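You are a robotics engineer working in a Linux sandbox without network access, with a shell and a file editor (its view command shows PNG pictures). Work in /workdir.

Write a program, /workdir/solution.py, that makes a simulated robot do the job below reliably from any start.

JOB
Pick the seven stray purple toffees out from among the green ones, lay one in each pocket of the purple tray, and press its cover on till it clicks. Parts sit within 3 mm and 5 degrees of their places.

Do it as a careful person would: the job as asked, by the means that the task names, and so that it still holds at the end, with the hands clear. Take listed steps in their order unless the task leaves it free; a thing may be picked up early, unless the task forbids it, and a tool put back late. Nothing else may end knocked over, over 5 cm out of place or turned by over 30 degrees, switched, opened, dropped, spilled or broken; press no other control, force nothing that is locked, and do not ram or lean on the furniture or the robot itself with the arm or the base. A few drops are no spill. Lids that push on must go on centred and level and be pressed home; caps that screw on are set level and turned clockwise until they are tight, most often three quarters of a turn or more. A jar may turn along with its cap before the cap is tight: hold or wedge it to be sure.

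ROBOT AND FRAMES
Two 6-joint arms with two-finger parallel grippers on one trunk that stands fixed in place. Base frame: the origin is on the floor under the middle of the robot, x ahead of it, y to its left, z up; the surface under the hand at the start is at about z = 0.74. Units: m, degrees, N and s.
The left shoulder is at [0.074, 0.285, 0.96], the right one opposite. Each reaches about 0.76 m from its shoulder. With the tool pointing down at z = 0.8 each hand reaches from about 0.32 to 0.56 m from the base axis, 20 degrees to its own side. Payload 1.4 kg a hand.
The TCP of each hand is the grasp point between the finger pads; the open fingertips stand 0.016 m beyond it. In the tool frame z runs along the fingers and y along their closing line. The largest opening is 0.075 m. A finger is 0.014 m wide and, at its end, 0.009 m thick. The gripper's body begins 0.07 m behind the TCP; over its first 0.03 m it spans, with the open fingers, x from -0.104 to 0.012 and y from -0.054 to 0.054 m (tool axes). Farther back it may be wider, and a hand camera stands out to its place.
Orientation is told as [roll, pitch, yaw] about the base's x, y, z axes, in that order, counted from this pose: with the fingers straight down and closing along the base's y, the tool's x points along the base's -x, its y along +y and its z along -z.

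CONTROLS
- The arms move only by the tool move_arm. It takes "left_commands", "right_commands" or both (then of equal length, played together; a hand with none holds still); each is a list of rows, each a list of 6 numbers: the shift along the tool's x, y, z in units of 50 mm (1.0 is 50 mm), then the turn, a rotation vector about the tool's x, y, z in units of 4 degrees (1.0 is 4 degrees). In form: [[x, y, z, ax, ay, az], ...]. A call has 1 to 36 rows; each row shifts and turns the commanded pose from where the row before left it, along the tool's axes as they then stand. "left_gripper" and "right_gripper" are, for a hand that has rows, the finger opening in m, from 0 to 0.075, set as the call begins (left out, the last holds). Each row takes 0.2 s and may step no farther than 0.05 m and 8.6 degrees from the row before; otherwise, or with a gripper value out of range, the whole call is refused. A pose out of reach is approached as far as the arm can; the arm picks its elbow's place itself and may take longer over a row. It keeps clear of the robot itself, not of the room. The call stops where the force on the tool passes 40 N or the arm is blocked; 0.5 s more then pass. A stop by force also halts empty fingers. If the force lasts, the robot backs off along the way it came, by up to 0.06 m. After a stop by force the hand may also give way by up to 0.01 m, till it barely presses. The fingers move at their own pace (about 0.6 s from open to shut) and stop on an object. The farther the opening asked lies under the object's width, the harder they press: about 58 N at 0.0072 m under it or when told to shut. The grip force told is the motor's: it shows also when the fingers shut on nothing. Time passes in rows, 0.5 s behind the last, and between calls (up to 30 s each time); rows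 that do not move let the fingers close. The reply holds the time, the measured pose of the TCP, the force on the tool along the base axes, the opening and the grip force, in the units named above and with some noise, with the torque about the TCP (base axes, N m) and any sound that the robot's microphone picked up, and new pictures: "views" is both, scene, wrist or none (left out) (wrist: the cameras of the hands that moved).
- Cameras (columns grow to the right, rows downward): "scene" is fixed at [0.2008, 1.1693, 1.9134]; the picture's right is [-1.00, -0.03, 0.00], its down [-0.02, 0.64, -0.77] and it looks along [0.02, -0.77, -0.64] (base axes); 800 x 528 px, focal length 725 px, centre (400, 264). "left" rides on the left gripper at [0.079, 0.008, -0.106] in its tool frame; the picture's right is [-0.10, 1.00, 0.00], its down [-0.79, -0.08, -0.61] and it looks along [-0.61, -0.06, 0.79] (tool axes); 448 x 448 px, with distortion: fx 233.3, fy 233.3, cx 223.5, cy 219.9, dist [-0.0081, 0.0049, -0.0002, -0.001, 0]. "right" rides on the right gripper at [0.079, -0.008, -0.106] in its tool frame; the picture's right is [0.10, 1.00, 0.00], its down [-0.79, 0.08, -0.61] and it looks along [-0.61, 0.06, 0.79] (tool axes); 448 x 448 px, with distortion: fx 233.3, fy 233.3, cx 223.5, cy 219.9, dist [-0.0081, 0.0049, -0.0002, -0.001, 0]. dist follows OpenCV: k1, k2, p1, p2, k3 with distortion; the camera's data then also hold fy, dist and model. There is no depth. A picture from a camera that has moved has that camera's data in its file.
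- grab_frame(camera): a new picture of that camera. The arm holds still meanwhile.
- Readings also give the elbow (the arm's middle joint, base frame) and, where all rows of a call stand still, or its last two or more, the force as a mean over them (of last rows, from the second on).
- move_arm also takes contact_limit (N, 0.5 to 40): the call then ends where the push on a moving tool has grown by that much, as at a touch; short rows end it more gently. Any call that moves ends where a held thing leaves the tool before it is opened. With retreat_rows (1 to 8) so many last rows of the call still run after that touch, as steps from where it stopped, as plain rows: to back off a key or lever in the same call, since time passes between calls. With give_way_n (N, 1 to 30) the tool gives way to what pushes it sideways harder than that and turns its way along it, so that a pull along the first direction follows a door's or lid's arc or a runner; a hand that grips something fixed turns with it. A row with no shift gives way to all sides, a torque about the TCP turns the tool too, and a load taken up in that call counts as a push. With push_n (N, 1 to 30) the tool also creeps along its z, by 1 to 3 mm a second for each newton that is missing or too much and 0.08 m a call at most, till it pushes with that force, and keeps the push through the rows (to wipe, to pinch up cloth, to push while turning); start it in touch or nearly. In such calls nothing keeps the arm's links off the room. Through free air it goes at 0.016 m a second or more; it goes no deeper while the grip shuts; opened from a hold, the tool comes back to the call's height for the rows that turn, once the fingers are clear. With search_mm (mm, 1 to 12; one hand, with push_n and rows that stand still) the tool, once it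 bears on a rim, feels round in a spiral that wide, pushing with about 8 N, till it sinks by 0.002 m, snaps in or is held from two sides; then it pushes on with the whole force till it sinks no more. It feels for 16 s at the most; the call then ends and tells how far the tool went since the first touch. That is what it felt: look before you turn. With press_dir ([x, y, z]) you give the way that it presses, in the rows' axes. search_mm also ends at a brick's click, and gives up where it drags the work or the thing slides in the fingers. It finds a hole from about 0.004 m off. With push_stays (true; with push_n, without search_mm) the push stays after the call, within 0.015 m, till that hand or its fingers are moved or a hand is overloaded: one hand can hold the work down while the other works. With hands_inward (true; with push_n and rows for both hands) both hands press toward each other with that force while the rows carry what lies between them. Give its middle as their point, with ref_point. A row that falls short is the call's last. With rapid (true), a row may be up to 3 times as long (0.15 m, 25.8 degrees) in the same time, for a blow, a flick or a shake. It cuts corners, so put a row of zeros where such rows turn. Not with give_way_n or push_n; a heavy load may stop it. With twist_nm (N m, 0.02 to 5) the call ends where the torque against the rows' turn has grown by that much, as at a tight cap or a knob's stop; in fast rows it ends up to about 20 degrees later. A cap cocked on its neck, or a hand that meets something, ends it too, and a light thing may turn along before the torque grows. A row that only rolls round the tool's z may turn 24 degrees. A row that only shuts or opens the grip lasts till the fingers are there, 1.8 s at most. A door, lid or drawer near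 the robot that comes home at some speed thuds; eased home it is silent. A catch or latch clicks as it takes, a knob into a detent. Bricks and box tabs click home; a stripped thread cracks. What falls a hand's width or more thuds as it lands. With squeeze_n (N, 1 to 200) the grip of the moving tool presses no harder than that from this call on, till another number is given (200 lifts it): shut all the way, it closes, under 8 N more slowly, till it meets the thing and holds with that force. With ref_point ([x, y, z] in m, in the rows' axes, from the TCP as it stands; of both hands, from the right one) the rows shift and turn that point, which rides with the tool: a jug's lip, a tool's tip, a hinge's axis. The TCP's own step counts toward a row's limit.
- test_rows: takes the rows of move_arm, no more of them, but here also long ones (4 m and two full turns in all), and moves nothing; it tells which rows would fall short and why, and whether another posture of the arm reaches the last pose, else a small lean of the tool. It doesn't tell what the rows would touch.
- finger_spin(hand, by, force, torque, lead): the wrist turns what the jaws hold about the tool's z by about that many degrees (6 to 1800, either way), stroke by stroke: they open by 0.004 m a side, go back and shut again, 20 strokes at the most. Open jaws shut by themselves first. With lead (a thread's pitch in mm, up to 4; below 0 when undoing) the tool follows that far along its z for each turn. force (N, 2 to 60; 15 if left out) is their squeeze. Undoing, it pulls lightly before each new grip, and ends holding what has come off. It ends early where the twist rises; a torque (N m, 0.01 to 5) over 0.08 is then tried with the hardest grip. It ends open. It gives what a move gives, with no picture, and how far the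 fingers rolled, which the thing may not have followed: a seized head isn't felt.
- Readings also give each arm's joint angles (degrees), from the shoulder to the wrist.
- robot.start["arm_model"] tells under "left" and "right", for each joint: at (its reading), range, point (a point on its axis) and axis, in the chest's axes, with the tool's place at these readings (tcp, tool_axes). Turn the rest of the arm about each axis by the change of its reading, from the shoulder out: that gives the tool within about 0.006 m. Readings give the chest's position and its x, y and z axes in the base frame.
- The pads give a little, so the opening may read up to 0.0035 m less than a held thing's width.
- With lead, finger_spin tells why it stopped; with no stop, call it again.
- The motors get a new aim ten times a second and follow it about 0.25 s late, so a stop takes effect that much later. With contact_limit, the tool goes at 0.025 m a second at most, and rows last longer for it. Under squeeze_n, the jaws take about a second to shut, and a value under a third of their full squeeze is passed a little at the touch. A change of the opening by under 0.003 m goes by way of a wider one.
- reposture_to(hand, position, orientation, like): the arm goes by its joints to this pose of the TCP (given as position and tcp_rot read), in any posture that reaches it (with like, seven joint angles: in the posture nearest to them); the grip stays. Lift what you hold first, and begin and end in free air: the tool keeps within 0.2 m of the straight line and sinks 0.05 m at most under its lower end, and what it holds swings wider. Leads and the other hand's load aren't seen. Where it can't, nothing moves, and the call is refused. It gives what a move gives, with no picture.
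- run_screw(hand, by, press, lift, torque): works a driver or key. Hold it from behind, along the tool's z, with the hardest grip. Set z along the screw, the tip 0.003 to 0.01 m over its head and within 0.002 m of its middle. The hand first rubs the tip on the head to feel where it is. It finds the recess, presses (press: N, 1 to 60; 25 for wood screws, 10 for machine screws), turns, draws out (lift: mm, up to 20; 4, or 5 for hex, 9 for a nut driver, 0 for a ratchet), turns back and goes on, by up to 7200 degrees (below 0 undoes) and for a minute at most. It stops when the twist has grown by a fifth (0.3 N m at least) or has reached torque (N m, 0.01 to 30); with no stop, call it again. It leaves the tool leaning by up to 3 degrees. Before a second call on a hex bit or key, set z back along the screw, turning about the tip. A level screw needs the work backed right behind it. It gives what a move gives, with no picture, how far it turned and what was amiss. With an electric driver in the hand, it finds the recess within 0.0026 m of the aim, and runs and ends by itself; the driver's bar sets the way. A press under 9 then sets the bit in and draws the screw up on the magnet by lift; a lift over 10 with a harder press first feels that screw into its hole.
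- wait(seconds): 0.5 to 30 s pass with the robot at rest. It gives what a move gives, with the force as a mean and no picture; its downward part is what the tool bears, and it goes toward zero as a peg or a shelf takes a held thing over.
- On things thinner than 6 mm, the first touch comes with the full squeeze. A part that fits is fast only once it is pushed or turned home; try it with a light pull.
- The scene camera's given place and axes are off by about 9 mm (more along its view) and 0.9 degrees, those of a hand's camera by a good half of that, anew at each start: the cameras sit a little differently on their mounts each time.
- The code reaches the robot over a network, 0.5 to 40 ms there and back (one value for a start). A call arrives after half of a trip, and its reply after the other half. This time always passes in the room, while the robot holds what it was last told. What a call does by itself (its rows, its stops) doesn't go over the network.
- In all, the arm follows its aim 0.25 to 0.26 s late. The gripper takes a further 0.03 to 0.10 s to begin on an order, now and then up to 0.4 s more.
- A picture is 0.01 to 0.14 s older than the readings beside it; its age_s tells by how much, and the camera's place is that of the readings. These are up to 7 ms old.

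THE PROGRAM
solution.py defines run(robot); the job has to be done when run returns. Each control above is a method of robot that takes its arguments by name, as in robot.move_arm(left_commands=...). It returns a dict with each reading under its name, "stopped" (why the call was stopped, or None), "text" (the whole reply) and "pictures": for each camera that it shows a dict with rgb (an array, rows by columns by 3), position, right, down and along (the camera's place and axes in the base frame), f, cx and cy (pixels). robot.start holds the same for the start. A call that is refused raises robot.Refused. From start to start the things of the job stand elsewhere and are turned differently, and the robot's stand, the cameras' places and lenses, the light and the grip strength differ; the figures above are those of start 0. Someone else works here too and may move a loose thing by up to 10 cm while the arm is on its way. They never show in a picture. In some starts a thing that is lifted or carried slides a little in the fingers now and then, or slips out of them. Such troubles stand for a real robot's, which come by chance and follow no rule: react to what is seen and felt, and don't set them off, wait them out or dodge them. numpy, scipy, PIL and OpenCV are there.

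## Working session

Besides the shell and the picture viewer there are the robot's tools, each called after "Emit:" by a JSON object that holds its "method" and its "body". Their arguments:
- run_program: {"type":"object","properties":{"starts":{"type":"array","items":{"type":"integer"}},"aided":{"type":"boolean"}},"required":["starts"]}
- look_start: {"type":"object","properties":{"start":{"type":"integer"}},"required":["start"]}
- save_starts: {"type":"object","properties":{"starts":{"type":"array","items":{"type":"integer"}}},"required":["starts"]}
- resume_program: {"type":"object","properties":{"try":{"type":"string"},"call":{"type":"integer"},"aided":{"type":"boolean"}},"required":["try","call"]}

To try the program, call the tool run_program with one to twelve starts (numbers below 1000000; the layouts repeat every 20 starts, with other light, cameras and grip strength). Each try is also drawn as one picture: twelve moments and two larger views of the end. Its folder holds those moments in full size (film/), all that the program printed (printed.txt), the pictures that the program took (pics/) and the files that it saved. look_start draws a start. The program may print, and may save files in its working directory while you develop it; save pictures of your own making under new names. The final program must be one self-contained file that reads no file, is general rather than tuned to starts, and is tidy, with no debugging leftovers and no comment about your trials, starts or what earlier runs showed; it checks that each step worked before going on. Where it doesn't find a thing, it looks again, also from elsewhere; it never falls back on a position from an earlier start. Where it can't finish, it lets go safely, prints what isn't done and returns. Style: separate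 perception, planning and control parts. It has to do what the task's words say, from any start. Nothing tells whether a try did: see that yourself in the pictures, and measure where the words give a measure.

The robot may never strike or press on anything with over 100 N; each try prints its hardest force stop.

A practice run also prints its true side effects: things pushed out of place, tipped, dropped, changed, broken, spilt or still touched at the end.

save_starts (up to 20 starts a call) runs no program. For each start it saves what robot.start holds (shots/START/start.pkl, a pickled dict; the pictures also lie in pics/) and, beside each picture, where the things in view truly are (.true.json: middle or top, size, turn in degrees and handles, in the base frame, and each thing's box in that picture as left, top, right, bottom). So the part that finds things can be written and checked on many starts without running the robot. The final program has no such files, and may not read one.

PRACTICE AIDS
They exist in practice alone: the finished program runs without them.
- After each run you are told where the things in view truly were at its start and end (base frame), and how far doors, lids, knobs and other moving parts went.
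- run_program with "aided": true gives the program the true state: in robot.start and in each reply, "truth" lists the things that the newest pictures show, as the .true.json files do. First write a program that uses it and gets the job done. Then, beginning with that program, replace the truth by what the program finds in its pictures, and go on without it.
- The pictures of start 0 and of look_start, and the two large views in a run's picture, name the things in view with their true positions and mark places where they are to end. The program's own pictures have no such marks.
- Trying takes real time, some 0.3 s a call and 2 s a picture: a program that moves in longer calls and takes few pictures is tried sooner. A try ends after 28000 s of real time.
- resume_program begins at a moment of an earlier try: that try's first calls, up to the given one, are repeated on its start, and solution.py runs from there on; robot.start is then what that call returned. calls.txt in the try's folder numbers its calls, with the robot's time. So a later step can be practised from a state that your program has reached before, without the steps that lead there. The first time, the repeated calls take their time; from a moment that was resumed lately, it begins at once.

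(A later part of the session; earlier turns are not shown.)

```bash
cd /workdir; sed -n 1,430p dev/p1.py
```

```text
"""Sort the purple toffees into the tasting tray and press its cover on.

The joint readings are degrees off and the hand cameras sit loosely, so every
fine step is steered by pictures: outlines of the parts are fitted to the hand
camera's image, and the camera is tied to the tool by finding the fingertips.
The right hand fills and closes the tray; the left hand brings within its reach
the toffees that lie too far away.

Lengths are in metres and angles in radians. Poses are 4 x 4 matrices.
"""
from collections import namedtuple
from contextlib import suppress
from dataclasses import dataclass
from functools import cached_property, partial
from itertools import product

import cv2
import numpy as np
from scipy.ndimage import map_coordinates
from scipy.spatial.transform import Rotation

MM = 1e-3
DEG = np.pi / 180

# The parts. A toffee's frame is at its middle, those of the others lie under theirs.
TABLE_Z = 0.74
TOFFEE_HALF = np.array([15.5, 30, 8]) * MM
BIN_HALF, BIN_WALL = np.array([160, 135]) * MM, 4 * MM
LYING_Z = TABLE_Z + BIN_WALL + TOFFEE_HALF[2]
BIN_RIM_PROFILE = np.array([(-135, -27), (35, 50)]) * MM    # height over y: the front is lower
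TRAY_HALF = np.array([101, 85]) * MM
DECK_HALF = np.array([94.2, 78.3]) * MM
FLANGE_H, POCKET_FLOOR_H, DECK_H = 4.7 * MM, 6.2 * MM, 14 * MM
POCKET_HALF = np.array([17.7, 32.3]) * MM
LINER_INSET = 1.15 * MM
POCKETS = np.array([(44.2 * (i - 1.5), -36.1) for i in range(4)]
                   + [(44.2 * (i - 1), 36.1) for i in range(3)]) * MM
COVER_HALF = np.array([98, 82, 14.4]) * MM
HANDLE_HALF, HANDLE_ROUNDING = np.array([7.7, 25.7, 10.8]) * MM, 3 * MM
HANDLE_H = 2 * COVER_HALF[2] + HANDLE_HALF[2]
COVER_HOME_H = 6 * MM

# The robot. The plate that carries the arms overhangs the table's near edge.
FINGERS_DOWN = np.diag([-1.0, 1.0, -1.0])
FULL_OPENING = 75 * MM
FINGER_REACH, FINGER_HALF_WIDTH = 14 * MM, 7 * MM
FINGER_STEPS = ((-7, 7, 9, 14), (-34, 7, 14, 4), (-42, 7, 22, -13))    # in mm: from x, to x, thickness, end z
SEEN_TIP = np.array([7.5, 1.7, 12.7]) * MM
PLATE_X, PLATE_Z = 0.165, 0.865
STAND_Z = 0.875     # the top of the display that stands to the left of the bin
FREE_X, FREE_Y = 0.66, -0.44    # the walls ahead and on the right stand beyond these lines


# ------------------------------------------------------------------ geometry

def rotation(vector):
    return Rotation.from_rotvec(vector).as_matrix()


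def rotvec(matrix):
    return Rotation.from_matrix(matrix).as_rotvec()


def pose(rot=np.eye(3), pos=(0, 0, 0)):
    frame = np.eye(4)
    frame[:3, :3], frame[:3, 3] = rot, pos
    return frame


def flat_pose(x, y, z, yaw):
    return pose(rotation([0, 0, yaw]), (x, y, z))


def inverse(frame):
    return pose(frame[:3, :3].T, -frame[:3, :3].T @ frame[:3, 3])


def transform(frame, points):
    return np.asarray(points) @ frame[:3, :3].T + frame[:3, 3]


def mm_deg(*six):
    """A shift in millimetres and a turn in degrees as one vector."""
    return np.array(six) * np.repeat([MM, DEG], 3)


def small_move(six):
    return pose(rotation(six[3:]), six[:3])


def shifted(frame, x=0.0, y=0.0, z=0.0):
    return pose(frame[:3, :3], frame[:3, 3] + (x, y, z))


def gap(frame, goal):
    """Shift and turn, along the base axes, that take frame to goal."""
    return np.r_[goal[:3, 3] - frame[:3, 3], rotvec(goal[:3, :3] @ frame[:3, :3].T)]


def moved(frame, six):
    return pose(rotation(six[3:]) @ frame[:3, :3], frame[:3, 3] + six[:3])


def apart(frame, other):
    """The level distance between two poses."""
    return np.linalg.norm(frame[:2, 3] - other[:2, 3])


def yaw_of(frame):
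    return np.arctan2(frame[1, 0], frame[0, 0])


def flattened(frame):
    return flat_pose(*frame[:3, 3], np.arctan2(-frame[0, 1], frame[1, 1]))


def both_ways(frame):
    """A symmetric part's pose and the same turned by half a turn."""
    return [frame, frame @ flat_pose(0, 0, 0, np.pi)]


def wrap(angle, period=2 * np.pi):
    return (angle + period / 2) % period - period / 2


def coincide(frame, other, shift, turn):
    """Whether two poses of a symmetric part differ by less than this level shift and this turn."""
    return apart(frame, other) < shift and abs(wrap(yaw_of(frame) - yaw_of(other), np.pi)) < turn


def orthonormal(matrix):
    u, _, vt = np.linalg.svd(matrix)
    return u @ vt


def tool_pose(pos, yaw, lean=0.0):
    """Fingers down; a positive lean points them away from the hand's camera."""
    return pose(rotation([0, 0, yaw]) @ rotation([0, -lean, 0]) @ FINGERS_DOWN, pos)


def with_z(points, z=0.0):
    return np.concatenate([points, np.broadcast_to(z, points.shape[:-1])[..., None]], axis=-1)


def underside(half):
    """The lower corners of a box."""
    return np.array(list(product((-1, 1), (-1, 1), (-1,)))) * half


SIDES = np.array([(1.0, 0), (-1, 0), (0, 1), (0, -1)])


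def rectangle_points(half, step, inset):
    """Points along the sides of a rectangle, with their outward normals."""
    points, normals = [], []
    for normal in SIDES:
        along = np.array([-normal[1], normal[0]])
        reach = np.abs(along) @ half - inset
        spots = np.linspace(-reach, reach, int(2 * reach / step) + 1)[:, None]
        points.append(normal * half + spots * along)
        normals.append(normal + 0 * spots)
    return np.vstack(points), np.vstack(normals)


def box_silhouette(half, height, eye, step, rounding=0.0):
    """Points on the edges that bound a box as seen from eye, with their normals and directions."""
    centre = np.array([0, 0, height])
    points, normals, directions = [], [], []
    for axis, along in enumerate(np.eye(3)):
        spots = np.arange(step / 2 + rounding - half[axis], half[axis] - rounding - step / 4, step)[:, None]
        for one, other in product((-1, 1), repeat=2):
            faces = np.array([one * np.roll(along, 1), other * np.roll(along, 2)])
            if np.ptp(np.sign(faces @ (eye - centre) - np.abs(faces) @ half)) > 0:
                core = centre + faces.sum(0) * (half - rounding)
                out = np.cross(along, eye - core)
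                out *= np.sign(out @ faces.sum(0)) / np.linalg.norm(out)
                points.append(core + rounding * out + spots * along)
                normals.append(out + 0 * spots)
                directions.append(along + 0 * spots)
    return np.vstack(points), np.vstack(normals), np.vstack(directions)


def beyond(frame, half, points):
    """How far the points lie outside a rectangle; negative inside it."""
    return (np.abs(transform(inverse(frame), points)[..., :2]) - half).max(-1)


SEATS = [flat_pose(x, y, POCKET_FLOOR_H + TOFFEE_HALF[2], 0) for x, y in POCKETS]    # toffees in the tray's frame


def robust_fit(residuals, spreads, scale, start=None, rounds=3):
    """Gauss-Newton with a Cauchy loss and a zero-mean prior of the given spreads."""
    information = np.diag(np.asarray(spreads) ** -2.0)
    x = np.zeros(len(spreads)) if start is None else start
    for _ in range(rounds):
        r = residuals(x)
        jac = np.array([residuals(x + step) - r for step in 1e-6 * np.eye(len(x))]).T / 1e-6
        weight = 1 / (1 + (r / scale) ** 2) / max(scale, 0.6) ** 2
        hessian = jac.T @ (jac * weight[:, None]) + information
        x = x - np.linalg.solve(hessian, jac.T @ (weight * r) + information @ x)
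    return x


# ---------------------------------------------------------------- perception

WIDE, NARROW = (9, 6, 4, 2.5), (4, 3, 2.5)    # search radii for edges, in pixels

Fit = namedtuple("Fit", "pose hits")


def sample(image, pixels):
    return map_coordinates(image, [pixels[..., 1], pixels[..., 0]], order=1, cval=np.nan)


class View:
    """A white-balanced picture, scaled so that the table has a brightness of about 1."""

    def __init__(self, picture):
        self.focal = np.array([picture["f"], picture.get("fy", picture["f"])])
        self.centre = np.array([picture["cx"], picture["cy"]])
        self.dist = np.array(picture.get("dist", np.zeros(5)), float)
        axes = np.array([picture["right"], picture["down"], picture["along"]]).T
        self.pose = pose(orthonormal(axes), picture["position"])
        rgb = np.asarray(picture["rgb"], np.float32)
        pixels = rgb[::3, ::3].reshape(-1, 3)
        grey = pixels[np.ptp(pixels, axis=1) <= max(0.25, np.percentile(
            np.ptp(pixels, axis=1) / (pixels.mean(1) + 1), 20)) * (pixels.mean(1) + 1)]
        light = grey[grey.mean(1) >= 0.6 * np.percentile(grey.mean(1), 90)]
        self.rgb = rgb / np.maximum(np.median(light, axis=0), 1)
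        self.red, self.green, self.blue = self.rgb.transpose(2, 0, 1)
        self.soft = cv2.GaussianBlur(self.rgb, (0, 0), 0.8)
        self.purple = (self.soft[..., 2] - self.soft[..., 1]) / (self.soft.mean(2) + 0.1)

    @cached_property
    def wall(self):
        """From 0 to 1: how much bluer than their surroundings the pixels are, as the bin's clear walls make them."""
        tint = self.soft[..., 1:].min(2) - self.soft[..., 0]
        plain = ((tint > -0.1) & (self.soft[..., 1] > 0.45)).astype(np.float32)
        around = cv2.GaussianBlur(tint * plain, (0, 0), 30) / (cv2.GaussianBlur(plain, (0, 0), 30) + 1e-3)
        bluer = tint - around * np.minimum(self.soft[..., 1] / 0.7, 1)
        return np.clip((bluer - 0.004) / 0.035, 0, 1) * (self.soft[..., 1] > 0.3)

    def project(self, points):
        depth = np.maximum(points[..., 2], 1e-3)
        x, y = points[..., 0] / depth, points[..., 1] / depth
        k1, k2, p1, p2, k3 = self.dist
        r2 = np.minimum(x * x + y * y, 4)
        gain = 1 + r2 * (k1 + r2 * (k2 + r2 * k3))
        bent = np.stack([x * gain + 2 * p1 * x * y + p2 * (r2 + 2 * x * x),
                         y * gain + p1 * (r2 + 2 * y * y) + 2 * p2 * x * y], -1)
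        return bent * self.focal + self.centre

    def edges(self, image, frame, points, normals, radius, along=None):
        """The strongest rise in brightness near each model point, along its normal."""
        along = np.cross([0, 0, 1.0], normals) if along is None else along
        at = self.project(transform(frame, points))
        tangent = self.project(transform(frame, points + MM * along)) - at
        tangent /= np.linalg.norm(tangent, axis=1)[:, None] + 1e-9
        normal = np.c_[-tangent[:, 1], tangent[:, 0]]
        outward = self.project(transform(frame, points + MM * normals)) - at
        normal *= np.sign((normal * outward).sum(1))[:, None]
        steps = np.arange(-radius - 1, radius + 1.01, 0.25)
        line = at[:, None] + steps[None, :, None] * normal[:, None]
        profile = sum(sample(image, line + k * tangent[:, None]) for k in (-0.7, 0, 0.7)) / 3
        rise, steps = np.nan_to_num(profile[:, 8:] - profile[:, :-8]), steps[4:-4]
        peak = rise.max(1)
        near_peak = np.abs(steps - steps[rise.argmax(1)][:, None]) < 2
        weight = np.clip(rise - peak[:, None] / 2, 0, None) * near_peak
        offset = (weight * steps).sum(1) / (weight.sum(1) + 1e-9)
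        peak = peak * np.isfinite(profile).all(1) * (np.abs(offset) < radius - 0.5)
        return at + offset[:, None] * normal, normal, peak


class Matches:
    """Model points paired with the picture's edges."""

    def __init__(self, *parts):
        points, pixels, normals, self.good = map(np.concatenate, zip(*parts))
        self.points, self.pixels, self.normals = points[self.good], pixels[self.good], normals[self.good]

    def errors(self, view, frame):
        return ((view.project(transform(frame, self.points)) - self.pixels) * self.normals).sum(1)

    def hits(self, view, frame, within=1.2):
        """For every model point, whether an edge was found right at it."""
        hit = self.good.copy()
        hit[self.good] = np.abs(self.errors(view, frame)) < within
        return hit


TRAY_BORDER, TRAY_BORDER_OUT = rectangle_points(TRAY_HALF, 5 * MM, 12 * MM)
POCKET_RIM, POCKET_RIM_OUT = rectangle_points(POCKET_HALF, 5 * MM, 5 * MM)
TRAY_RIMS, TRAY_RIMS_OUT = (POCKETS[:, None] + POCKET_RIM).reshape(-1, 2), np.tile(POCKET_RIM_OUT, (len(POCKETS), 1))
DECK = np.array([spot for spot in with_z(np.array(list(product(range(-90, 91, 5), range(-75, 76, 5)))) * MM, DECK_H)
                 if (np.abs(spot[:2] - POCKETS) - POCKET_HALF).max(1).min() > 2.5 * MM])


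def match_tray(view, frame, radius):
    """The tray's border, then its pockets; which edge shows depends on where the camera is."""
    eye = inverse(frame)[:3, 3]
    away = TRAY_BORDER_OUT
    flange, deck, eye_at = np.abs(away) @ TRAY_HALF, np.abs(away) @ DECK_HALF, away @ eye[:2]
    side_shows = eye_at > flange
    deck_hides = ~side_shows & ((deck - eye_at) / (eye[2] - DECK_H) > (flange - eye_at) / (eye[2] - FLANGE_H))
    border = with_z(TRAY_BORDER + away * np.where(deck_hides, deck - flange, 0)[:, None],
                    np.where(side_shows, 0, np.where(deck_hides, DECK_H, FLANGE_H)))
    rim, out = TRAY_RIMS, TRAY_RIMS_OUT
    slope = ((eye[:2] - rim) * out).sum(1) / (eye[2] - DECK_H)
    liner_shows = slope * (DECK_H - POCKET_FLOOR_H) < LINER_INSET
    rim = with_z(rim - out * (LINER_INSET * liner_shows)[:, None], np.where(liner_shows, POCKET_FLOOR_H, DECK_H))
    points = np.vstack([border, rim])
    pixels, normals, rise = view.edges(view.green, frame, points, with_z(np.vstack([away, -out])), radius)
    inside, outside = pixels - 2.5 * normals, pixels + 2.5 * normals
    good = ((rise > 0.1) & (sample(view.purple, inside) > 0.2) & (sample(view.purple, outside) < 0.15)
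            & (sample(view.green, outside) > 0.4))
    return Matches((points, pixels, normals, good))


def whole_tray_shows(view, fit):
    """Whether the tray's border pins it down both ways."""
    sides = [fit.hits[:len(TRAY_BORDER)][TRAY_BORDER_OUT @ out > 0.5].mean() for out in SIDES]
    return min(max(sides[:2]), max(sides[2:])) > 0.25 and fit.hits.sum() >= 50


def part_of_tray_shows(view, fit):
    """Whether some of the tray's edges pin it down both ways, and its deck is where they put it."""
    deck = view.project(transform(fit.pose, DECK))
    purple = sample(view.purple, deck)
    white = (sample(view.green, deck) > 0.6) & (purple < 0.08)
    each_way = fit.hits @ np.abs(np.vstack([TRAY_BORDER_OUT, TRAY_RIMS_OUT]))
    return each_way.sum() >= 30 and each_way.min() >= 6 and white.sum() < 0.2 * (purple > 0.2).sum()


BIN_BORDER, BIN_BORDER_OUT = rectangle_points(BIN_HALF, 8 * MM, 15 * MM)
OFF_THE_WALL = with_z(np.vstack([BIN_BORDER_OUT, -BIN_BORDER_OUT]))


def bin_outlines(eye):
    """Where the tint of the bin's clear walls ends on the outside, then on the inside: at the rim or at the foot."""
    from_inside = eye[..., :2] @ BIN_BORDER_OUT.T < np.abs(BIN_BORDER_OUT) @ BIN_HALF
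    rim = np.interp(BIN_BORDER[:, 1], *BIN_RIM_PROFILE)
    heights = np.concatenate([np.where(from_inside, rim, 0), np.where(from_inside, BIN_WALL, rim)], axis=-1)
    return with_z(np.vstack([BIN_BORDER, BIN_BORDER - BIN_WALL * BIN_BORDER_OUT])) + heights[..., None] * (0, 0, 1)


def match_bin(view, frame, radius):
    points = bin_outlines(inverse(frame)[:3, 3])
    pixels, normals, rise = view.edges(-view.wall, frame, points, OFF_THE_WALL, radius)
    inside, outside = sample(view.wall, pixels - 2.5 * normals), sample(view.wall, pixels + 2.5 * normals)
    return Matches((points, pixels, normals, (rise > 0.15) & (inside - outside > 0.25) & (outside < 0.4)))


def toffee_outline():
    """Points on the two crimps: halfway up each tooth, and along the crimps' sides."""
    ends = [(x, s * 28.25, 0, 0, s, 0) for s in (-1, 1) for x in np.arange(-13.95, 14, 3.1)]
    sides = [(s * 15.4, e * y, 0, s, 0, 0) for e in (-1, 1) for s in (-1, 1) for y in (21, 23, 25, 27)]
    table = np.array(ends + sides, float)
    return table[:, :3] * MM, table[:, 3:]


TOFFEE_EDGE, TOFFEE_EDGE_OUT = toffee_outline()


def match_toffee(view, frame, radius):
    pixels, normals, rise = view.edges(view.blue, frame, TOFFEE_EDGE, TOFFEE_EDGE_OUT, radius)
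    inside, outside = pixels - 2.5 * normals, pixels + 2.5 * normals
    dark, light = sample(view.soft[..., 2], inside), sample(view.soft[..., 2], outside)
    crimp = sample(view.purple, inside) > np.where(sample(view.soft[..., 1], inside) < 0.15, -0.02, 0.1)
    good = (rise > 0.07) & (dark < 0.5) & (light > 1.4 * dark) & crimp
    return Matches((TOFFEE_EDGE, pixels, normals, good))


def handle_edges(view, frame, radius):
    points, out, along = box_silhouette(HANDLE_HALF, HANDLE_H, inverse(frame)[:3, 3], 2 * MM, HANDLE_ROUNDING)
    pixels, normals, rise = view.edges(view.green, frame, points, out, radius, along)
    inside, outside = sample(view.purple, pixels - 2.5 * normals), sample(view.purple, pixels + 2.5 * normals)
    return points, pixels, normals, (rise > 0.06) & (inside > 0.25) & (outside < 0.7 * inside)


def shell_edges(view, frame, radius):
    points, out, along = box_silhouette(COVER_HALF, COVER_HALF[2], inverse(frame)[:3, 3], 5 * MM)
    pixels, normals, rise = view.edges(view.red, frame, points, out, radius, along)
    inside = pixels - 2.5 * normals
    good = (rise > 0.03) & (sample(view.green, inside) > 0.45) & (sample(view.purple, inside) < 0.15)
    return points, pixels, normals, good


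def match_handle(view, frame, radius):
    return Matches(handle_edges(view, frame, radius))


def match_cover(view, frame, radius):
    return Matches(handle_edges(view, frame, radius), shell_edges(view, frame, radius))


def find_fingertips(view, mount, opening):
    """The camera's pose on the tool from where the fingertips show, or None if they are unclear."""
    tips = np.array([SEEN_TIP * (1, side, 1) + (0, side * opening / 2, 0) for side in (-1, 1)])
    zoom, found = 8, []
    for column, row in view.project(transform(inverse(mount), tips)).astype(int):
        patch = cv2.resize(view.green[row - 35:row + 55, column - 35:column + 35], None,
                           fx=zoom, fy=zoom, interpolation=cv2.INTER_CUBIC)
        dark, light = np.percentile(patch, 6), np.median(patch[:20 * zoom])
        count, labels = cv2.connectedComponents((patch < (dark + light) / 2).astype(np.uint8))
        rows, columns = np.nonzero(labels == np.bincount(labels[-1], minlength=count + 1)[1:].argmax() + 1)
        if light < 1.8 * dark or len(rows) == 0 or rows.min() == 0:
            return None
        point = columns[rows < rows.min() + 1.5 * zoom]
        if np.ptp(point) > 9 * zoom:
            return None
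        found.append((column - 35.5 + (point.mean() + 0.5) / zoom, row - 35.5 + rows.min() / zoom))

    def errors(x):
        return (view.project(transform(inverse(moved(mount, x)), tips)) - found).ravel() * 4

    x = robust_fit(errors, mm_deg(30, 30, 30, 1.5, 1.5, 1.5), 2.0, rounds=25)
    plausible = np.abs(x[:3]).max() < 16 * MM and np.abs(x[3:]).max() < 2 * DEG
    return moved(mount, x) if plausible else None


class Eye:
    """A hand's camera, and what it tells about the hand's true tilt and height.

    The reading's error is kept as two tilts, in and across the arm's own vertical
    plane, and a height. It is learnt from things that are known to lie flat.
    """

    def __init__(self, mount):
        self.mount, self.calibrated = mount, False
        self.error = np.zeros(3)
```

```bash
cd /workdir; sed -n 430,860p dev/p1.py
```

```text
        self.error = np.zeros(3)
        self.view = self.reading = self.bearing = self.levelled_at = None

    def take(self, picture, reading, bearing):
        self.view, self.reading, self.bearing = View(picture), reading, bearing

    def offset(self, bearing, change=0.0):
        tilt_out, tilt_round, height = self.error + change
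        return np.r_[0, 0, height, rotation([0, 0, bearing]) @ (tilt_out, tilt_round, 0)]

    def camera(self, change=0.0):
        return moved(self.reading, self.offset(self.bearing, change)) @ self.mount

    def look_up(self, image, points):
        return sample(image, self.view.project(transform(inverse(self.camera()), points)))

    def seen_at_height(self, frame, z):
        """The flat pose at height z that lies on the same line of sight."""
        camera = self.camera()[:3, 3]
        ray = frame[:3, 3] - camera
        return flat_pose(*(camera + ray * (z - camera[2]) / ray[2]), yaw_of(frame))

    def from_above(self, image, centre, reach, z, cell):
        """A square map of the image laid on the plane at height z, with each cell's place."""
        span = np.arange(-round(reach / cell), round(reach / cell) + 1) * cell
        places = np.dstack(np.meshgrid(centre[0] + span, centre[1] + span))
        return self.look_up(image, with_z(places, z)).astype(np.float32), places

    def doubt(self):
        """Grows from 0 to 1 with the way that the hand has come since its error was learnt."""
        if self.levelled_at is None:
            return 3.0
        way = gap(self.levelled_at, self.reading)
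        return min(1.0, np.linalg.norm(way[:3]) / 0.06 + np.linalg.norm(way[3:]) / (20 * DEG))

    def level(self, things, believable, doubt):
        """Fit things (match, pose) that lie flat, and the hand's error with them; None if it isn't believable."""
        tilt, slack = (0.15 + doubt) * DEG, (2 + 8 * min(doubt, 1)) * MM
        spreads = np.r_[tilt, tilt, slack / 2, np.tile([slack, slack, slack / 0.15], len(things))]

        def placed(x):
            return [moved(frame, np.r_[dx, dy, 0, 0, 0, turn])
                    for (_, frame), (dx, dy, turn) in zip(things, x[3:].reshape(-1, 3))]

        def seen(x):
            to_camera = inverse(self.camera(x[:3]))
            return [to_camera @ frame for frame in placed(x)]

        def errors(x):
            return np.concatenate([m.errors(self.view, frame) for m, frame in zip(matches, seen(x))])

        x = np.zeros(len(spreads))
        for radius in WIDE if doubt > 0.4 else NARROW:
            matches = [match(self.view, frame, radius) for (match, _), frame in zip(things, seen(x))]
            x = robust_fit(errors, spreads, radius / 5, x)
        fit = Fit(seen(x)[0], matches[0].hits(self.view, seen(x)[0]))
        dbg('level', things[0][0].__name__, len(things), placed(x)[0][:3, 3] / MM, yaw_of(placed(x)[0]) / DEG, fit.hits.sum(), len(fit.hits), (self.error + x[:3]) / [DEG, DEG, MM], believable(self.view, fit))
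        if not believable(self.view, fit):
            return None
        self.error, self.levelled_at = self.error + x[:3], self.reading
        return placed(x)[0]

    def fit(self, match, frame, spreads, radii):
        """Fit one thing in all six ways; spreads are along and about its own axes."""
        start = inverse(self.camera()) @ frame
        x = np.zeros(6)
        for radius in radii:
            matches = match(self.view, start @ small_move(x), radius)
            x = robust_fit(lambda x: matches.errors(self.view, start @ small_move(x)), spreads, radius / 5, x)
        return Fit(frame @ small_move(x), matches.hits(self.view, start @ small_move(x)))

    def hits(self, match, frame, within):
        seen = inverse(self.camera()) @ frame
        return match(self.view, seen, within + 2).hits(self.view, seen, within)


def template_search(top, places, template, reach, yaws):
    """Best score and yaw at every cell for a template given as a function of its own x and y."""
    cell = places[0, 1, 0] - places[0, 0, 0]
    span = np.arange(-round(reach / cell), round(reach / cell) + 1) * cell
    x, y = np.meshgrid(span, span)
    scores = []
    for yaw in yaws:
        kernel = template(x * np.cos(yaw) + y * np.sin(yaw), y * np.cos(yaw) - x * np.sin(yaw))
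        kernel = (kernel / kernel[kernel > 0].sum()).astype(np.float32)
        scores.append(cv2.filter2D(np.nan_to_num(top), -1, kernel, borderType=cv2.BORDER_CONSTANT))
    return np.max(scores, axis=0), np.asarray(yaws)[np.argmax(scores, axis=0)]


def peaks(score, yaw, places, z, least, room):
    """Poses at the best scores, no two within room (half sizes) of each other."""
    found = []
    while score.max() > least and len(found) < 12:
        best = np.unravel_index(score.argmax(), score.shape)
        found.append(flat_pose(*places[best], z, yaw[best]))
        local = transform(inverse(found[-1]), with_z(places, z))
        score = np.where((np.abs(local[..., :2]) < room).all(2), 0, score)
    return found


def tray_template(x, y):
    plastic = (np.abs(x) < TRAY_HALF[0]) & (np.abs(y) < TRAY_HALF[1])
    weight = np.where(plastic, 1.0, -1.0 * ((np.abs(x) < TRAY_HALF[0] + 0.02) & (np.abs(y) < TRAY_HALF[1] + 0.02)))
    for px, py in POCKETS:
        weight[(np.abs(x - px) < POCKET_HALF[0]) & (np.abs(y - py) < POCKET_HALF[1])] = -0.7
    return weight


def toffee_template(x, y):
    x, y = np.abs(x) / MM, np.abs(y) / MM
    return np.select([(x < 15) & (y < 18), (x < 15) & (y < 29), (x < 21) & (y < 35)], [0.15, 1.0, -0.6], 0.0)


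def handle_template(x, y):
    x, y = np.abs(x) / MM, np.abs(y) / MM
    return np.select([(x < 8) & (y < 25), (x < 18) & (y < 40), (x < 30) & (y < 52)], [1.0, 0.0, -0.3], 0.0)


def plastic_colour(view):
    return np.clip(view.purple / 0.3, 0, 1) * np.clip((view.soft[..., 2] - 0.35) / 0.25, 0, 1)


def handle_colour(view):
    """The handle's full purple; the tray's is paled where it shows through the cover."""
    return np.clip(view.purple / 0.55, 0, 1) ** 2 * plastic_colour(view)


def crimp_colour(view):
    return np.clip((view.purple - 0.08) / 0.17, 0, 1) * np.clip((0.6 - view.soft[..., 2]) / 0.25, 0, 1)


def find_tray(eye, centre, reach):
    top, places = eye.from_above(plastic_colour(eye.view), centre, reach + 0.14, TABLE_Z + 0.012, 3 * MM)
    score, yaw = template_search(top, places, tray_template, 0.16, np.arange(0, 360, 4) * DEG)
    for guess in peaks(score, yaw, places, TABLE_Z, 0.25, TRAY_HALF)[:1]:
        return follow_tray(eye, guess)
    return None


def follow_tray(eye, tray, close=False):
    """The tray's pose near where it was, or None. Close up, only a part of it has to show."""
    if close and eye.doubt() > 0.4:
        span = np.arange(-15, 16, 3) * MM
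        guesses = [shifted(tray, x, y) for x, y in product(span, span)]
        tray = max(guesses, key=lambda guess: eye.hits(match_tray, guess, 3).sum())
    if close:
        return eye.level([(match_tray, tray)], part_of_tray_shows, eye.doubt())
    return eye.level([(match_tray, tray)], whole_tray_shows, max(eye.doubt(), 1))


def search_bin(eye, guess, reach, turn, step, expected):
    """The pose on a grid round the guess at which the bin's outlines best divide tinted from clear."""
    span = np.linspace(-reach, reach, 2 * round(reach / step) + 1)
    shifts = np.array(list(product(span, span, (0,)))) @ guess[:3, :3].T
    outlines = bin_outlines(transform(inverse(guess), eye.camera()[:3, 3] - shifts))
    pairs = (outlines + np.array([-0.6, 0.6])[:, None, None, None] * step * OFF_THE_WALL)[:, :, ::2]
    surprise = np.minimum(np.linalg.norm(guess[:3, 3] + shifts - expected[:3, 3], axis=1) / (15 * MM), 4)
    found = []
    for yaw in np.linspace(-turn, turn, 2 * round(turn * 0.2 / step) + 1):
        turned = guess @ flat_pose(0, 0, 0, yaw)
        inside, outside = eye.look_up(eye.view.wall, transform(turned, pairs) + shifts[:, None])
        score = np.nansum(inside - outside, axis=1) - surprise
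        found.append((score.max(), shifted(turned, *shifts[score.argmax()])))
    dbg('bin score', max(f[0] for f in found))
    return max(found, key=lambda scored: scored[0])[1]


def some_wall_shows(view, fit):
    return fit.hits.sum() >= 18


def three_walls_show(view, fit):
    hits = fit.hits.reshape(2, -1).sum(0)
    return hits.sum() >= 36 and sum(hits[BIN_BORDER_OUT @ out > 0.5].sum() >= 6 for out in SIDES) >= 3


def find_bin(eye, expected, reach, turn, believable=some_wall_shows):
    """The bin's pose near the expected one, or None. The eye is levelled on it and on the toffees that lie in it."""
    guess = expected
    for step, test in ((10 * MM, lambda view, fit: fit.hits.any()), (4 * MM, believable)):
        guess = search_bin(eye, guess, reach, turn, step, expected)
        things = [(match_bin, guess)]
        for toffee, hits in (fit_toffee(eye, likely) for likely in likely_toffees(eye, guess[:3, 3], 0.19)):
            on_floor = toffee[2, 3] < LYING_Z + 2.5 * step and beyond(guess, BIN_HALF, toffee[:3, 3]) < 0
            if hits.mean() > 0.55 and on_floor:
                things.append((match_toffee, eye.seen_at_height(toffee, LYING_Z)))
        guess, reach, turn = eye.level(things, test, max(eye.doubt(), 1)), 56 * MM, 2.4 * DEG
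        if guess is None:
            break
    return guess


def fit_toffee(eye, guess):
    return eye.fit(match_toffee, flattened(guess), mm_deg(10, 10, 6, 0.7, 0.7, 8), WIDE)


def likely_toffees(eye, centre, reach, z=LYING_Z):
    """Rough poses of what looks like a purple toffee within reach of centre."""
    top, places = eye.from_above(crimp_colour(eye.view), centre, reach + 0.04, z, 2 * MM)
    score, yaw = template_search(top, places, toffee_template, 0.042, np.arange(0, 180, 6) * DEG)
    score[np.linalg.norm(places - centre[:2], axis=2) > reach] = 0
    return peaks(score, yaw, places, z, 0.45, (0.027, 0.05))


def recognise_toffee(eye, wrapper, guess):
    """A toffee's pose near the guess by its crimps or, where they are partly hidden, by its print; or None."""
    fit = fit_toffee(eye, guess)
    by_print = None if fit.hits.mean() > 0.7 else wrapper.find(eye, flattened(guess))
    dbg('toffee', fit.pose[:3, 3] / MM, yaw_of(fit.pose) / DEG, fit.hits.mean(), None if by_print is None else np.r_[by_print[:3, 3] / MM, yaw_of(by_print) / DEG])
    return fit.pose if by_print is None and fit.hits.mean() > 0.55 else by_print


def find_toffees(eye, wrapper, centre, reach, z=LYING_Z):
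    found = [recognise_toffee(eye, wrapper, guess) for guess in likely_toffees(eye, centre, reach, z)]
    return [toffee for toffee in found if toffee is not None]


def follow_toffee(eye, wrapper, toffee):
    """The toffee's pose near where it was, or None."""
    for guess in [toffee] + likely_toffees(eye, toffee[:3, 3], 15 * MM, toffee[2, 3]):
        found = recognise_toffee(eye, wrapper, guess)
        if found is not None:
            return max(both_ways(found), key=lambda way: way[:3, 0] @ toffee[:3, 0])
    return None


def toffee_top():
    x, y = np.meshgrid(np.arange(-11, 12.0), np.arange(-17, 18.0))
    return np.dstack([x, y, 8 * np.sqrt((1 - (x / 18) ** 2) * (1 - (y / 23) ** 2))]) * MM


TOFFEE_TOP = toffee_top()


def wrapper_print(eye, toffee):
    """The print on a toffee's top, freed of the lighting, as a unit vector."""
    pixels = eye.view.project(transform(inverse(eye.camera()) @ toffee, TOFFEE_TOP)).astype(np.float32)
    shade = np.log(cv2.remap(eye.view.soft, pixels, None, cv2.INTER_LINEAR) + 0.03)
    hue = shade - shade.mean(2, keepdims=True)
    parts = hue - hue.mean((0, 1)), shade - cv2.GaussianBlur(shade, (0, 0), 3)
    return np.concatenate([part.ravel() / (np.linalg.norm(part) + 1e-6) for part in parts]) / np.sqrt(2)


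def climb(score, starts, steps):
    """The best of the starts, improved by ever smaller steps."""
    best = np.array(max(starts, key=score), float)
    for share in (1, 1, 0.5, 0.5, 0.25):
        best = max(best + share * np.array(steps) * list(product((0, -1, 1), repeat=len(best))), key=score)
    return best


class Wrapper:
    """The print that all the toffees bear, as the mean of clear views of it."""

    def __init__(self):
        self.sum = np.zeros(2 * TOFFEE_TOP.size)

    def learn(self, eye, toffee):
        if eye.hits(match_toffee, toffee, 1.2).mean() > 0.8:
            self.sum += max((wrapper_print(eye, way) for way in both_ways(toffee)), key=self.sum.dot)

    def find(self, eye, guess):
        """The pose, near the guess and at its height, of a toffee that shows the print; or None."""
        def lying(x, y, turn):
            return guess @ flat_pose(x * MM, y * MM, 0, turn * DEG)

        def likeness(offset):
            prints = [wrapper_print(eye, way) for way in both_ways(lying(*offset))]
            return max(seen @ self.sum for seen in prints) / np.linalg.norm(self.sum)

        if not self.sum.any():
            return None
        best = climb(likeness, product(np.arange(-6, 7, 1.5), np.arange(-12, 13, 1.5), (0,)), (1, 1, 3))
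        dbg('print', best, likeness(best))
        return lying(*best) if likeness(best) > 0.62 else None


def measure_held_toffee(eye, toffee):
    """The pose of a toffee that has just been lifted, and that may not have lain flat."""
    starts = [toffee @ pose(rotation([swivel * DEG, 0, 0])) for swivel in (0, -12, 12)]
    fit = max((eye.fit(match_toffee, start, mm_deg(0.5, 4, 4, 10, 2, 1), WIDE) for start in starts),
              key=lambda fit: fit.hits.sum())
    dbg('measured', eye.hits(match_toffee, toffee, 1.2).mean(), fit.hits.mean(), gap(np.eye(4), inverse(toffee) @ fit.pose) / ([MM] * 3 + [DEG] * 3))
    return fit.pose if fit.hits.mean() > max(0.65, eye.hits(match_toffee, toffee, 1.2).mean() + 0.2) else toffee


def follow_held_toffee(eye, toffee, first_print):
    """The pose of a toffee in the fingers, which may have slid or swivelled in them; None if it is lost."""
    def slid(along, up, swivel):
        return toffee @ small_move(mm_deg(0, along, up, swivel, 0, 0))

    def likeness(slide):
        return wrapper_print(eye, slid(*slide)) @ first_print

    as_before = likeness((0, 0, 0))
    dbg('held', as_before, likeness((-1, 0, 0)), likeness((1, 0, 0)))
    if as_before > max(0.7, likeness((-1, 0, 0)), likeness((1, 0, 0))):
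        return toffee
    best = climb(likeness, product(np.arange(-21, 22, 1.5), (0, -6, -12), range(-45, 46, 15)), (1, 1.5, 5))
    dbg('slipped', best, likeness(best))
    if likeness(best) < max(0.6, as_before + 0.03):
        return toffee if as_before > 0.6 else None
    fit = eye.fit(match_toffee, slid(*best), mm_deg(0.3, 2, 2, 5, 0.3, 0.3), NARROW)
    both_ends = min(fit.hits[TOFFEE_EDGE_OUT[:, 1] == end].mean() for end in (-1, 1)) >= 0.6
    dbg('refit', gap(np.eye(4), inverse(toffee) @ fit.pose) / ([MM] * 3 + [DEG] * 3), fit.hits.mean(), both_ends)
    return fit.pose if both_ends else slid(*best)


def follow_seated_toffee(eye, wrapper, toffee):
    """The pose of a toffee that lies in a pocket, near where it was, by its print or else by its crimps; or None."""
    by_print = wrapper.find(eye, toffee)
    if by_print is not None:
        return by_print
    fit = eye.fit(match_toffee, toffee, mm_deg(2, 4, 0.1, 0.1, 0.1, 3), WIDE)
    return flattened(fit.pose) if fit.hits.mean() > 0.55 else None


def is_bare(eye, pocket):
    floor = transform(pocket, np.array(list(product((-9, 0, 9), range(-22, 23, 4), (-8,)))) * MM)
    return np.mean((eye.look_up(eye.view.green, floor) > 0.45) & (eye.look_up(eye.view.purple, floor) < 0.1)) > 0.95


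def fit_cover(eye, guess):
    return eye.fit(match_cover, guess, mm_deg(8, 8, 5, 2, 2, 5), WIDE)


def likely_covers(eye, centre, reach):
    """Rough poses of the cover by what looks like its handle within reach of centre."""
    top, places = eye.from_above(handle_colour(eye.view), centre, reach + 0.06, centre[2] + HANDLE_H, 2 * MM)
    score, yaw = template_search(top, places, handle_template, 0.06, np.arange(0, 180, 6) * DEG)
    score[np.abs(places - centre[:2]).max(2) > reach + 0.02] = 0
    return peaks(score, yaw, places, centre[2], 0.35, (0.03, 0.04))[:4]


def recognise_cover(eye, guesses):
    """The cover's pose on the line of sight to one of the guesses, if both its handle and its shell show; or None."""
    best, most = None, 0.37
    for lower, guess in product(np.array([0, 7, -7]) * MM, guesses):
        ray = transform(guess, (0, 0, HANDLE_H)) - eye.camera()[:3, 3]
        start = shifted(guess, *ray * lower / max(-ray[2], 0.06))
        start = eye.fit(match_handle, start, mm_deg(10, 10, 2, 0.3, 0.3, 6), WIDE).pose
        fit = fit_cover(eye, start)
        if fit.hits.mean() > most + 0.03 and eye.hits(match_handle, fit.pose, 1.5).mean() > 0.35:
            best, most = fit.pose, fit.hits.mean()
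        if most > 0.72:
            break
    dbg('cover', np.zeros(3) if best is None else best[:3, 3] / MM, np.zeros(2) if best is None else rotvec(best[:3, :3] @ flattened(best)[:3, :3].T)[:2] / DEG, 0 if best is None else yaw_of(best) / DEG, most)
    return best


def find_cover(eye, centre, reach):
    return recognise_cover(eye, likely_covers(eye, np.r_[centre[:2], TABLE_Z], reach))


def follow_cover(eye, cover):
    """The cover's pose near where it was, or None."""
    nearby = [pose(cover[:3, :3], likely[:3, 3]) for likely in likely_covers(eye, cover[:3, 3], 15 * MM)]
    return recognise_cover(eye, [cover] + nearby[:1])


def cover_sits_on(eye, tray):
    """Whether the cover's shell shows round the tray, and its handle over the tray's middle."""
    home = shifted(tray, z=COVER_HOME_H)
    handle_shows = any(coincide(handle, home, 12 * MM, 9 * DEG) for handle in likely_covers(eye, home[:3, 3], 0))
    return handle_shows and fit_cover(eye, home).hits.mean() > 0.45


def follow_held_cover(eye, cover):
    """The pose of the cover in the fingers, which may have slid or swivelled in them; None if it is lost."""
    hits = eye.hits(match_cover, cover, 1.2).mean()
    starts = [cover @ pose(pos=(0, 0, HANDLE_H)) @ small_move(mm_deg(0, 0, -drop, swivel, 0, 0))
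              @ pose(pos=(0, 0, -HANDLE_H)) for drop, swivel in product((0, 6), (0, -6, 6))]
    best = max((fit_cover(eye, start) for start in starts[:1 if hits > 0.6 else None]), key=lambda fit: fit.hits.sum())
    dbg('cover held', hits, gap(np.eye(4), inverse(cover) @ best.pose) / ([MM] * 3 + [DEG] * 3), best.hits.mean())
    if best.hits.mean() < hits + 0.12:
        return cover if hits > 0.3 else None
    return best.pose if best.hits.mean() > 0.4 else None


class Surroundings:
    """What is in the fingers' way round a place: toffees, whatever can't be seen, the bin's walls and the tray."""

    CELL, TOFFEE_TOP_Z = 1 * MM, LYING_Z + TOFFEE_HALF[2] + 1 * MM

    def __init__(self, eye, bin_pose, tray, centre, reach, toffee=None):
        blue, places = eye.from_above(eye.view.soft[..., 2], centre, reach, LYING_Z, self.CELL)
        taken = ~(blue > 0.6 * np.nanpercentile(blue, 70))
        if toffee is not None:
            camera = eye.camera()[:3, 3]
            share = (toffee[2, 3] - camera[2]) / (LYING_Z - camera[2])
            at_its_height = camera + (with_z(places, LYING_Z) - camera) * share
            taken &= beyond(toffee, TOFFEE_HALF[:2], at_its_height) > 2.5 * MM
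        taken = cv2.morphologyEx(taken.astype(np.uint8), cv2.MORPH_OPEN, np.ones((3, 3), np.uint8))
        taken = cv2.morphologyEx(taken, cv2.MORPH_CLOSE, np.ones((5, 5), np.uint8))
        self.distance = self.CELL * (cv2.distanceTransform(1 - taken, cv2.DIST_L2, 3)
                                     - cv2.distanceTransform(taken, cv2.DIST_L2, 3))
        self.corner, self.bin, self.tray, self.toffee = places[0, 0], bin_pose, tray, toffee
        self.in_bin = beyond(bin_pose, BIN_HALF, centre) < 0
        dbg_map(self, blue, taken)

    def from_toffees(self, points):
        level = np.nan_to_num(sample(self.distance, (points[..., :2] - self.corner) / self.CELL), nan=-0.02)
        up = (points[..., 2] - self.TOFFEE_TOP_Z) / TOFFEE_HALF[2] + 1
        rounding = TOFFEE_HALF[0] * (1 - np.sqrt(1 - np.clip(up, 0, 1) ** 2))
        return np.maximum(level + rounding, points[..., 2] - self.TOFFEE_TOP_Z).min(-1)

    def from_walls(self, points):
        outside = beyond(self.bin, BIN_HALF, points)
        rim = TABLE_Z + np.interp(transform(inverse(self.bin), points)[..., 1], *BIN_RIM_PROFILE)
        wall = np.maximum(-outside - BIN_WALL if self.in_bin else outside, points[..., 2] - rim)
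        tray = np.maximum(beyond(self.tray, TRAY_HALF, points), points[..., 2] - TABLE_Z - DECK_H)
        return np.minimum(wall, tray).min(-1)

    def clears_stand(self, points):
        left_of_bin = transform(inverse(self.bin), points)[:, 0] < -BIN_HALF[0] - 25 * MM
        return not np.any(left_of_bin & (points[:, 2] < STAND_Z))

    def room(self, points):
        """The least distance from the points to anything; negative inside it."""
        return np.minimum(self.from_toffees(points), self.from_walls(points))
```

```bash
cd /workdir; grep -nE "recover|NEXT|# plan|# slide|# places|# grip|RELEASED|draw " runs/033_start81/trace.txt | grep -v "# draw" | cut -c1-210
```

```text
14:   # tray draw 44.95 [24.99 -0.73]
34:31 41.9 persist>draw_tray_out>draw_tray>draw r [0.3354, -0.2415, 0.7619] [1.8, 1.7, -1.2] F[1.1, 1.4, -0.2] w0.0034 g0.1  
39:   # tray draw 66.72 False
57:   # NEXT [281.91 -53.13 750.32] 81.4 0
65:   # plan right 22 16 cost 29.4 grip 23.5 w 0.035500000000000004 lean 8 tilt 5 wall 2.2 nb -1.1
66:   # NEXT [210.22  19.35 749.8 ] 152.38 0
73:   # plan right 76 16 None
74:   # NEXT [382.02   2.27 751.38] 165.12 0
82:   # plan right 86 16 cost 10.2 grip 6.5 w 0.042 lean -5 tilt 14 wall 6.9 nb 3.3
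118:   # grip [-0.17 -1.08  9.5 ] planned [ 0.   -0.87 10.06]
144:   # RELEASED 0
148:   # NEXT [308.53  91.35 752.41] 118.59 0
155:   # plan right 55 16 cost 9.0 grip 3.2 w 0.042 lean 8 tilt 0 wall 78.0 nb 3.1
176:   # grip [-0.14  1.5   7.94] planned [-0.    1.39 10.34]
201:   # RELEASED 6
205:   # NEXT [240.96 163.4  751.87] 157.22 0
212:   # plan right 46 16 cost 19.1 grip 13.2 w 0.038 lean 8 tilt -14 wall 11.5 nb 1.6
213:   # NEXT [395.67 114.24 751.74] 173.48 0
220:   # plan right 52 16 cost 22.7 grip 16.8 w 0.042 lean 24 tilt 0 wall 13.1 nb 8.9
221:   # NEXT [344.05 181.59 752.05] 154.11 0
229:   # plan right 13 16 cost 36.3 grip 30.4 w 0.042 lean 24 tilt -14 wall 1.7 nb 2.3
230:   # NEXT [274.14 -50.68 750.32] 82.14 1
237:   # plan right 9 24 cost 30.3 grip 24.4 w 0.035500000000000004 lean 8 tilt 5 wall 1.4 nb -1.2
250:   # places [(13, [35, 90], 90), (3, [35, 90], 0), (26, [35, 90], 45), (11, [35, 90], 135), (13, [-20, -5], 90), (10, [-20, -5], 0), (16, [-20, -10], 135), (15, [-20, -10], 45)]
258:   # plan left 83 48 cost 14.9 grip 12.2 w 0.038 lean -5 tilt 14 wall 4.3 nb 1.9
293:   # grip [0.21 3.54 9.39] planned [-0.    4.13 10.06]
308:   # NEXT [395.93  -1.38 752.  ] 74.12 0
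317:   # plan right 63 16 cost 4.6 grip 4.6 w 0.038 lean -15 tilt 0 wall 20.0 nb 2.7
343:   # grip [ 0.24 -0.87  8.55] planned [-0.   -2.41 10.83]
369:   # RELEASED 3
373:   # NEXT [208.78  29.18 749.8 ] 152.53 1
380:   # plan right 69 24 cost 10.6 grip 10.6 w 0.042 lean -15 tilt -14 wall 4.3 nb 2.2
414:   # grip [-0.11  3.14 10.62] planned [-0.    2.41 10.83]
439:   # RELEASED 2
443:   # NEXT [246.04 156.31 751.87] 157.56 1
450:   # plan right 45 24 cost 18.2 grip 12.4 w 0.038 lean 8 tilt -14 wall 11.5 nb 2.1
491:   # grip [-0.13  2.84  9.52] planned [-0.    1.39 10.34]
516:   # RELEASED 5
520:   # NEXT [395.34 114.38 751.74] 173.58 1
527:   # plan right 51 24 cost 23.3 grip 17.5 w 0.042 lean 24 tilt 0 wall 13.7 nb 4.1
550:   # grip [-0.62 -6.77  9.07] planned [ 0.   -5.93 11.14]
576:   # RELEASED 4
580:   # NEXT [343.03 182.33 752.05] 154.24 1
587:   # plan right 13 24 None
596:   # places [(4, [30, 90], 0), (14, [30, 90], 135), (25, [110, 10], 0), (14, [110, 10], 90), (27, [110, 10], 135), (11, [-20, -5], 0)]
603:   # plan left 12 48 cost 5.7 grip 1.9 w 0.042 lean -10 tilt 0 wall 13.8 nb 3.5
628:   # grip [-0.03 -8.72 10.28] planned [-0.   -8.26 10.5 ]
642:   # NEXT [377.63  10.4  752.  ] -106.68 0
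652:   # plan right 85 16 cost 6.3 grip 6.3 w 0.042 lean -10 tilt -14 wall 6.7 nb 4.6
664:378 553.8 persist>recover>rise r [0.3899, 0.0151, 0.8315] [16.3, 13.0, -10.4] F[-3.4, -2.4, -0.7] w0.042 g0.0  
691:   # tray draw 69.99 False
698:   # NEXT [390.42  15.04 747.73] 79.03 1
705:   # plan right 37 24 cost 22.1 grip 21.8 w 0.042 lean -10 tilt -14 wall 11.3 nb -1.5
741:410 601.7 persist>recover>rise r [0.3891, 0.0174, 0.8333] [17.3, 12.3, -10.3] F[3.8, 2.5, -1.6] w0.042 g0.0  
768:   # tray draw 69.98 False
775:   # NEXT [391.92  14.26 748.19] 79.12 2
783:   # places [(19, [70, -85], 165), (10, [70, -85], 75), (11, [70, -85], 30), (14, [110, 10], 90), (25, [110, 10], 0), (12, [-20, -15], 0), (15, [110, 10], 135), (22, [-20, -10], 135), (9, [-75, 65], 0)]
791:   # plan left 82 48 cost 17.3 grip 8.2 w 0.042 lean -0 tilt -14 wall 10.7 nb 7.2
830:   # grip [0.2  4.7  9.42] planned [-0.   5.   9.5]
847:   # NEXT [404.51 112.66 752.  ] 74.49 0
856:   # plan right 6 16 None
857:   # NEXT [393.66 117.36 752.  ] 75.49 1
864:   # plan right 6 24 None
873:   # places [(8, [30, 90], 0), (13, [30, 90], 135), (12, [70, -85], 30), (25, [110, 10], 0), (13, [110, 10], 90), (11, [-20, -15], 0), (30, [-20, -15], 90), (14, [110, 10], 135)]
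881:   # plan left 98 48 cost 12.3 grip 4.6 w 0.038 lean -0 tilt 0 wall 21.3 nb 2.3
902:   # grip [0.03 0.11 7.62] planned [ 0.  -0.   9.5]
917:   # NEXT [390.4    6.25 752.  ] 75.61 0
926:   # plan right 75 16 cost 15.7 grip 15.7 w 0.035500000000000004 lean -15 tilt 0 wall 9.3 nb 2.3
952:539 798.8 persist>recover>rise r [0.3927, 0.0209, 0.8327] [4.5, 16.9, -14.2] F[8.5, 4.6, -0.8] w0.0355 g0.1  
978:   # tray draw 70.12 False
986:   # NEXT [400.33   5.96 751.57] 74.76 1
993:   # plan right 74 24 cost 33.3 grip 33.3 w 0.035500000000000004 lean -15 tilt 0 wall 8.8 nb -1.2
1021:565 839.2 persist>recover>rise r [0.3944, 0.0177, 0.8302] [3.4, 17.2, -14.4] F[-0.9, -0.3, -0.5] w0.0354 g0.2  
1047:   # tray draw 70.41 False
1056:   # NEXT [401.91   5.96 751.19] 74.82 2
1065:   # places [(19, [70, -85], 165), (10, [70, -85], 75), (12, [70, -85], 30), (12, [-20, -15], 0), (25, [110, 10], 0), (15, [110, 10], 90), (15, [110, 10], 135), (22, [-20, -10], 135), (10, [-75, 65], 0)]
1073:   # plan left 71 48 cost 23.4 grip 13.7 w 0.038 lean 8 tilt -5 wall 15.8 nb 8.6
1107:   # grip [ 0.39 18.52 11.79] planned [-0.   16.39 10.34]
1124:   # NEXT [402.45 113.05 752.  ] 74.72 0
1133:   # plan right 17 16 cost 16.6 grip 15.8 w 0.038 lean -5 tilt 14 wall 40.2 nb -1.4
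1134:   # NEXT [394.11 116.8  752.  ] 75.91 1
1141:   # plan right 8 24 None
1149:   # places [(9, [30, 90], 0), (14, [70, -85], 75), (20, [70, -85], 165), (14, [30, 90], 135), (13, [70, -85], 30), (25, [110, 10], 0), (14, [110, 10], 90), (12, [-20, -15], 0), (14, [110, 10], 135)]
1156:   # plan left 98 48 cost 14.5 grip 5.6 w 0.038 lean -5 tilt 0 wall 31.8 nb 2.0
1179:   # grip [ 0.12 11.05  7.6 ] planned [-0.    9.13 10.06]
1193:   # NEXT [392.72   7.   752.  ] 76.02 0
1203:   # plan right 74 16 cost 44.0 grip 43.9 w 0.035500000000000004 lean -15 tilt 0 wall 9.0 nb -0.5
1204:   # NEXT [396.58   0.08 752.  ] 76.17 1
1211:   # plan right 74 24 cost 35.0 grip 28.9 w 0.042 lean -10 tilt -14 wall 7.8 nb 11.8
1235:687 1019.2 persist>recover>rise r [0.3897, 0.0125, 0.8331] [17.6, 12.7, -13.9] F[1.6, 1.5, -0.9] w0.0415 g0.0  
1262:   # tray draw 70.05 False
1269:   # NEXT [402.45   5.56 751.97] 75.2 2
1279:   # places [(8, [70, -85], 75), (16, [70, -85], 165), (11, [70, -85], 30), (13, [110, 10], 90), (24, [110, 10], 0), (12, [-20, -15], 0), (15, [110, 10], 135), (20, [-20, -15], 135), (9, [-75, 60], 0)]
1286:   # plan left 71 48 cost 25.0 grip 15.7 w 0.038 lean 8 tilt -5 wall 15.8 nb 9.3
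1320:   # grip [ 0.32 16.82 12.14] planned [-0.   16.39 10.34]
1336:   # NEXT [400.4  112.09 752.  ] 74.79 0
1346:   # plan right 67 16 cost 21.9 grip 17.9 w 0.035500000000000004 lean -5 tilt 14 wall 43.3 nb -1.2
1347:   # NEXT [391.53 115.38 752.  ] 76.03 1
1354:   # plan right 14 24 cost 18.7 grip 18.7 w 0.035500000000000004 lean -10 tilt 14 wall 42.8 nb -1.5
1392:   # grip [0.2  7.38 9.53] planned [ 0.    6.74 10.5 ]
1418:   # RELEASED 1
```

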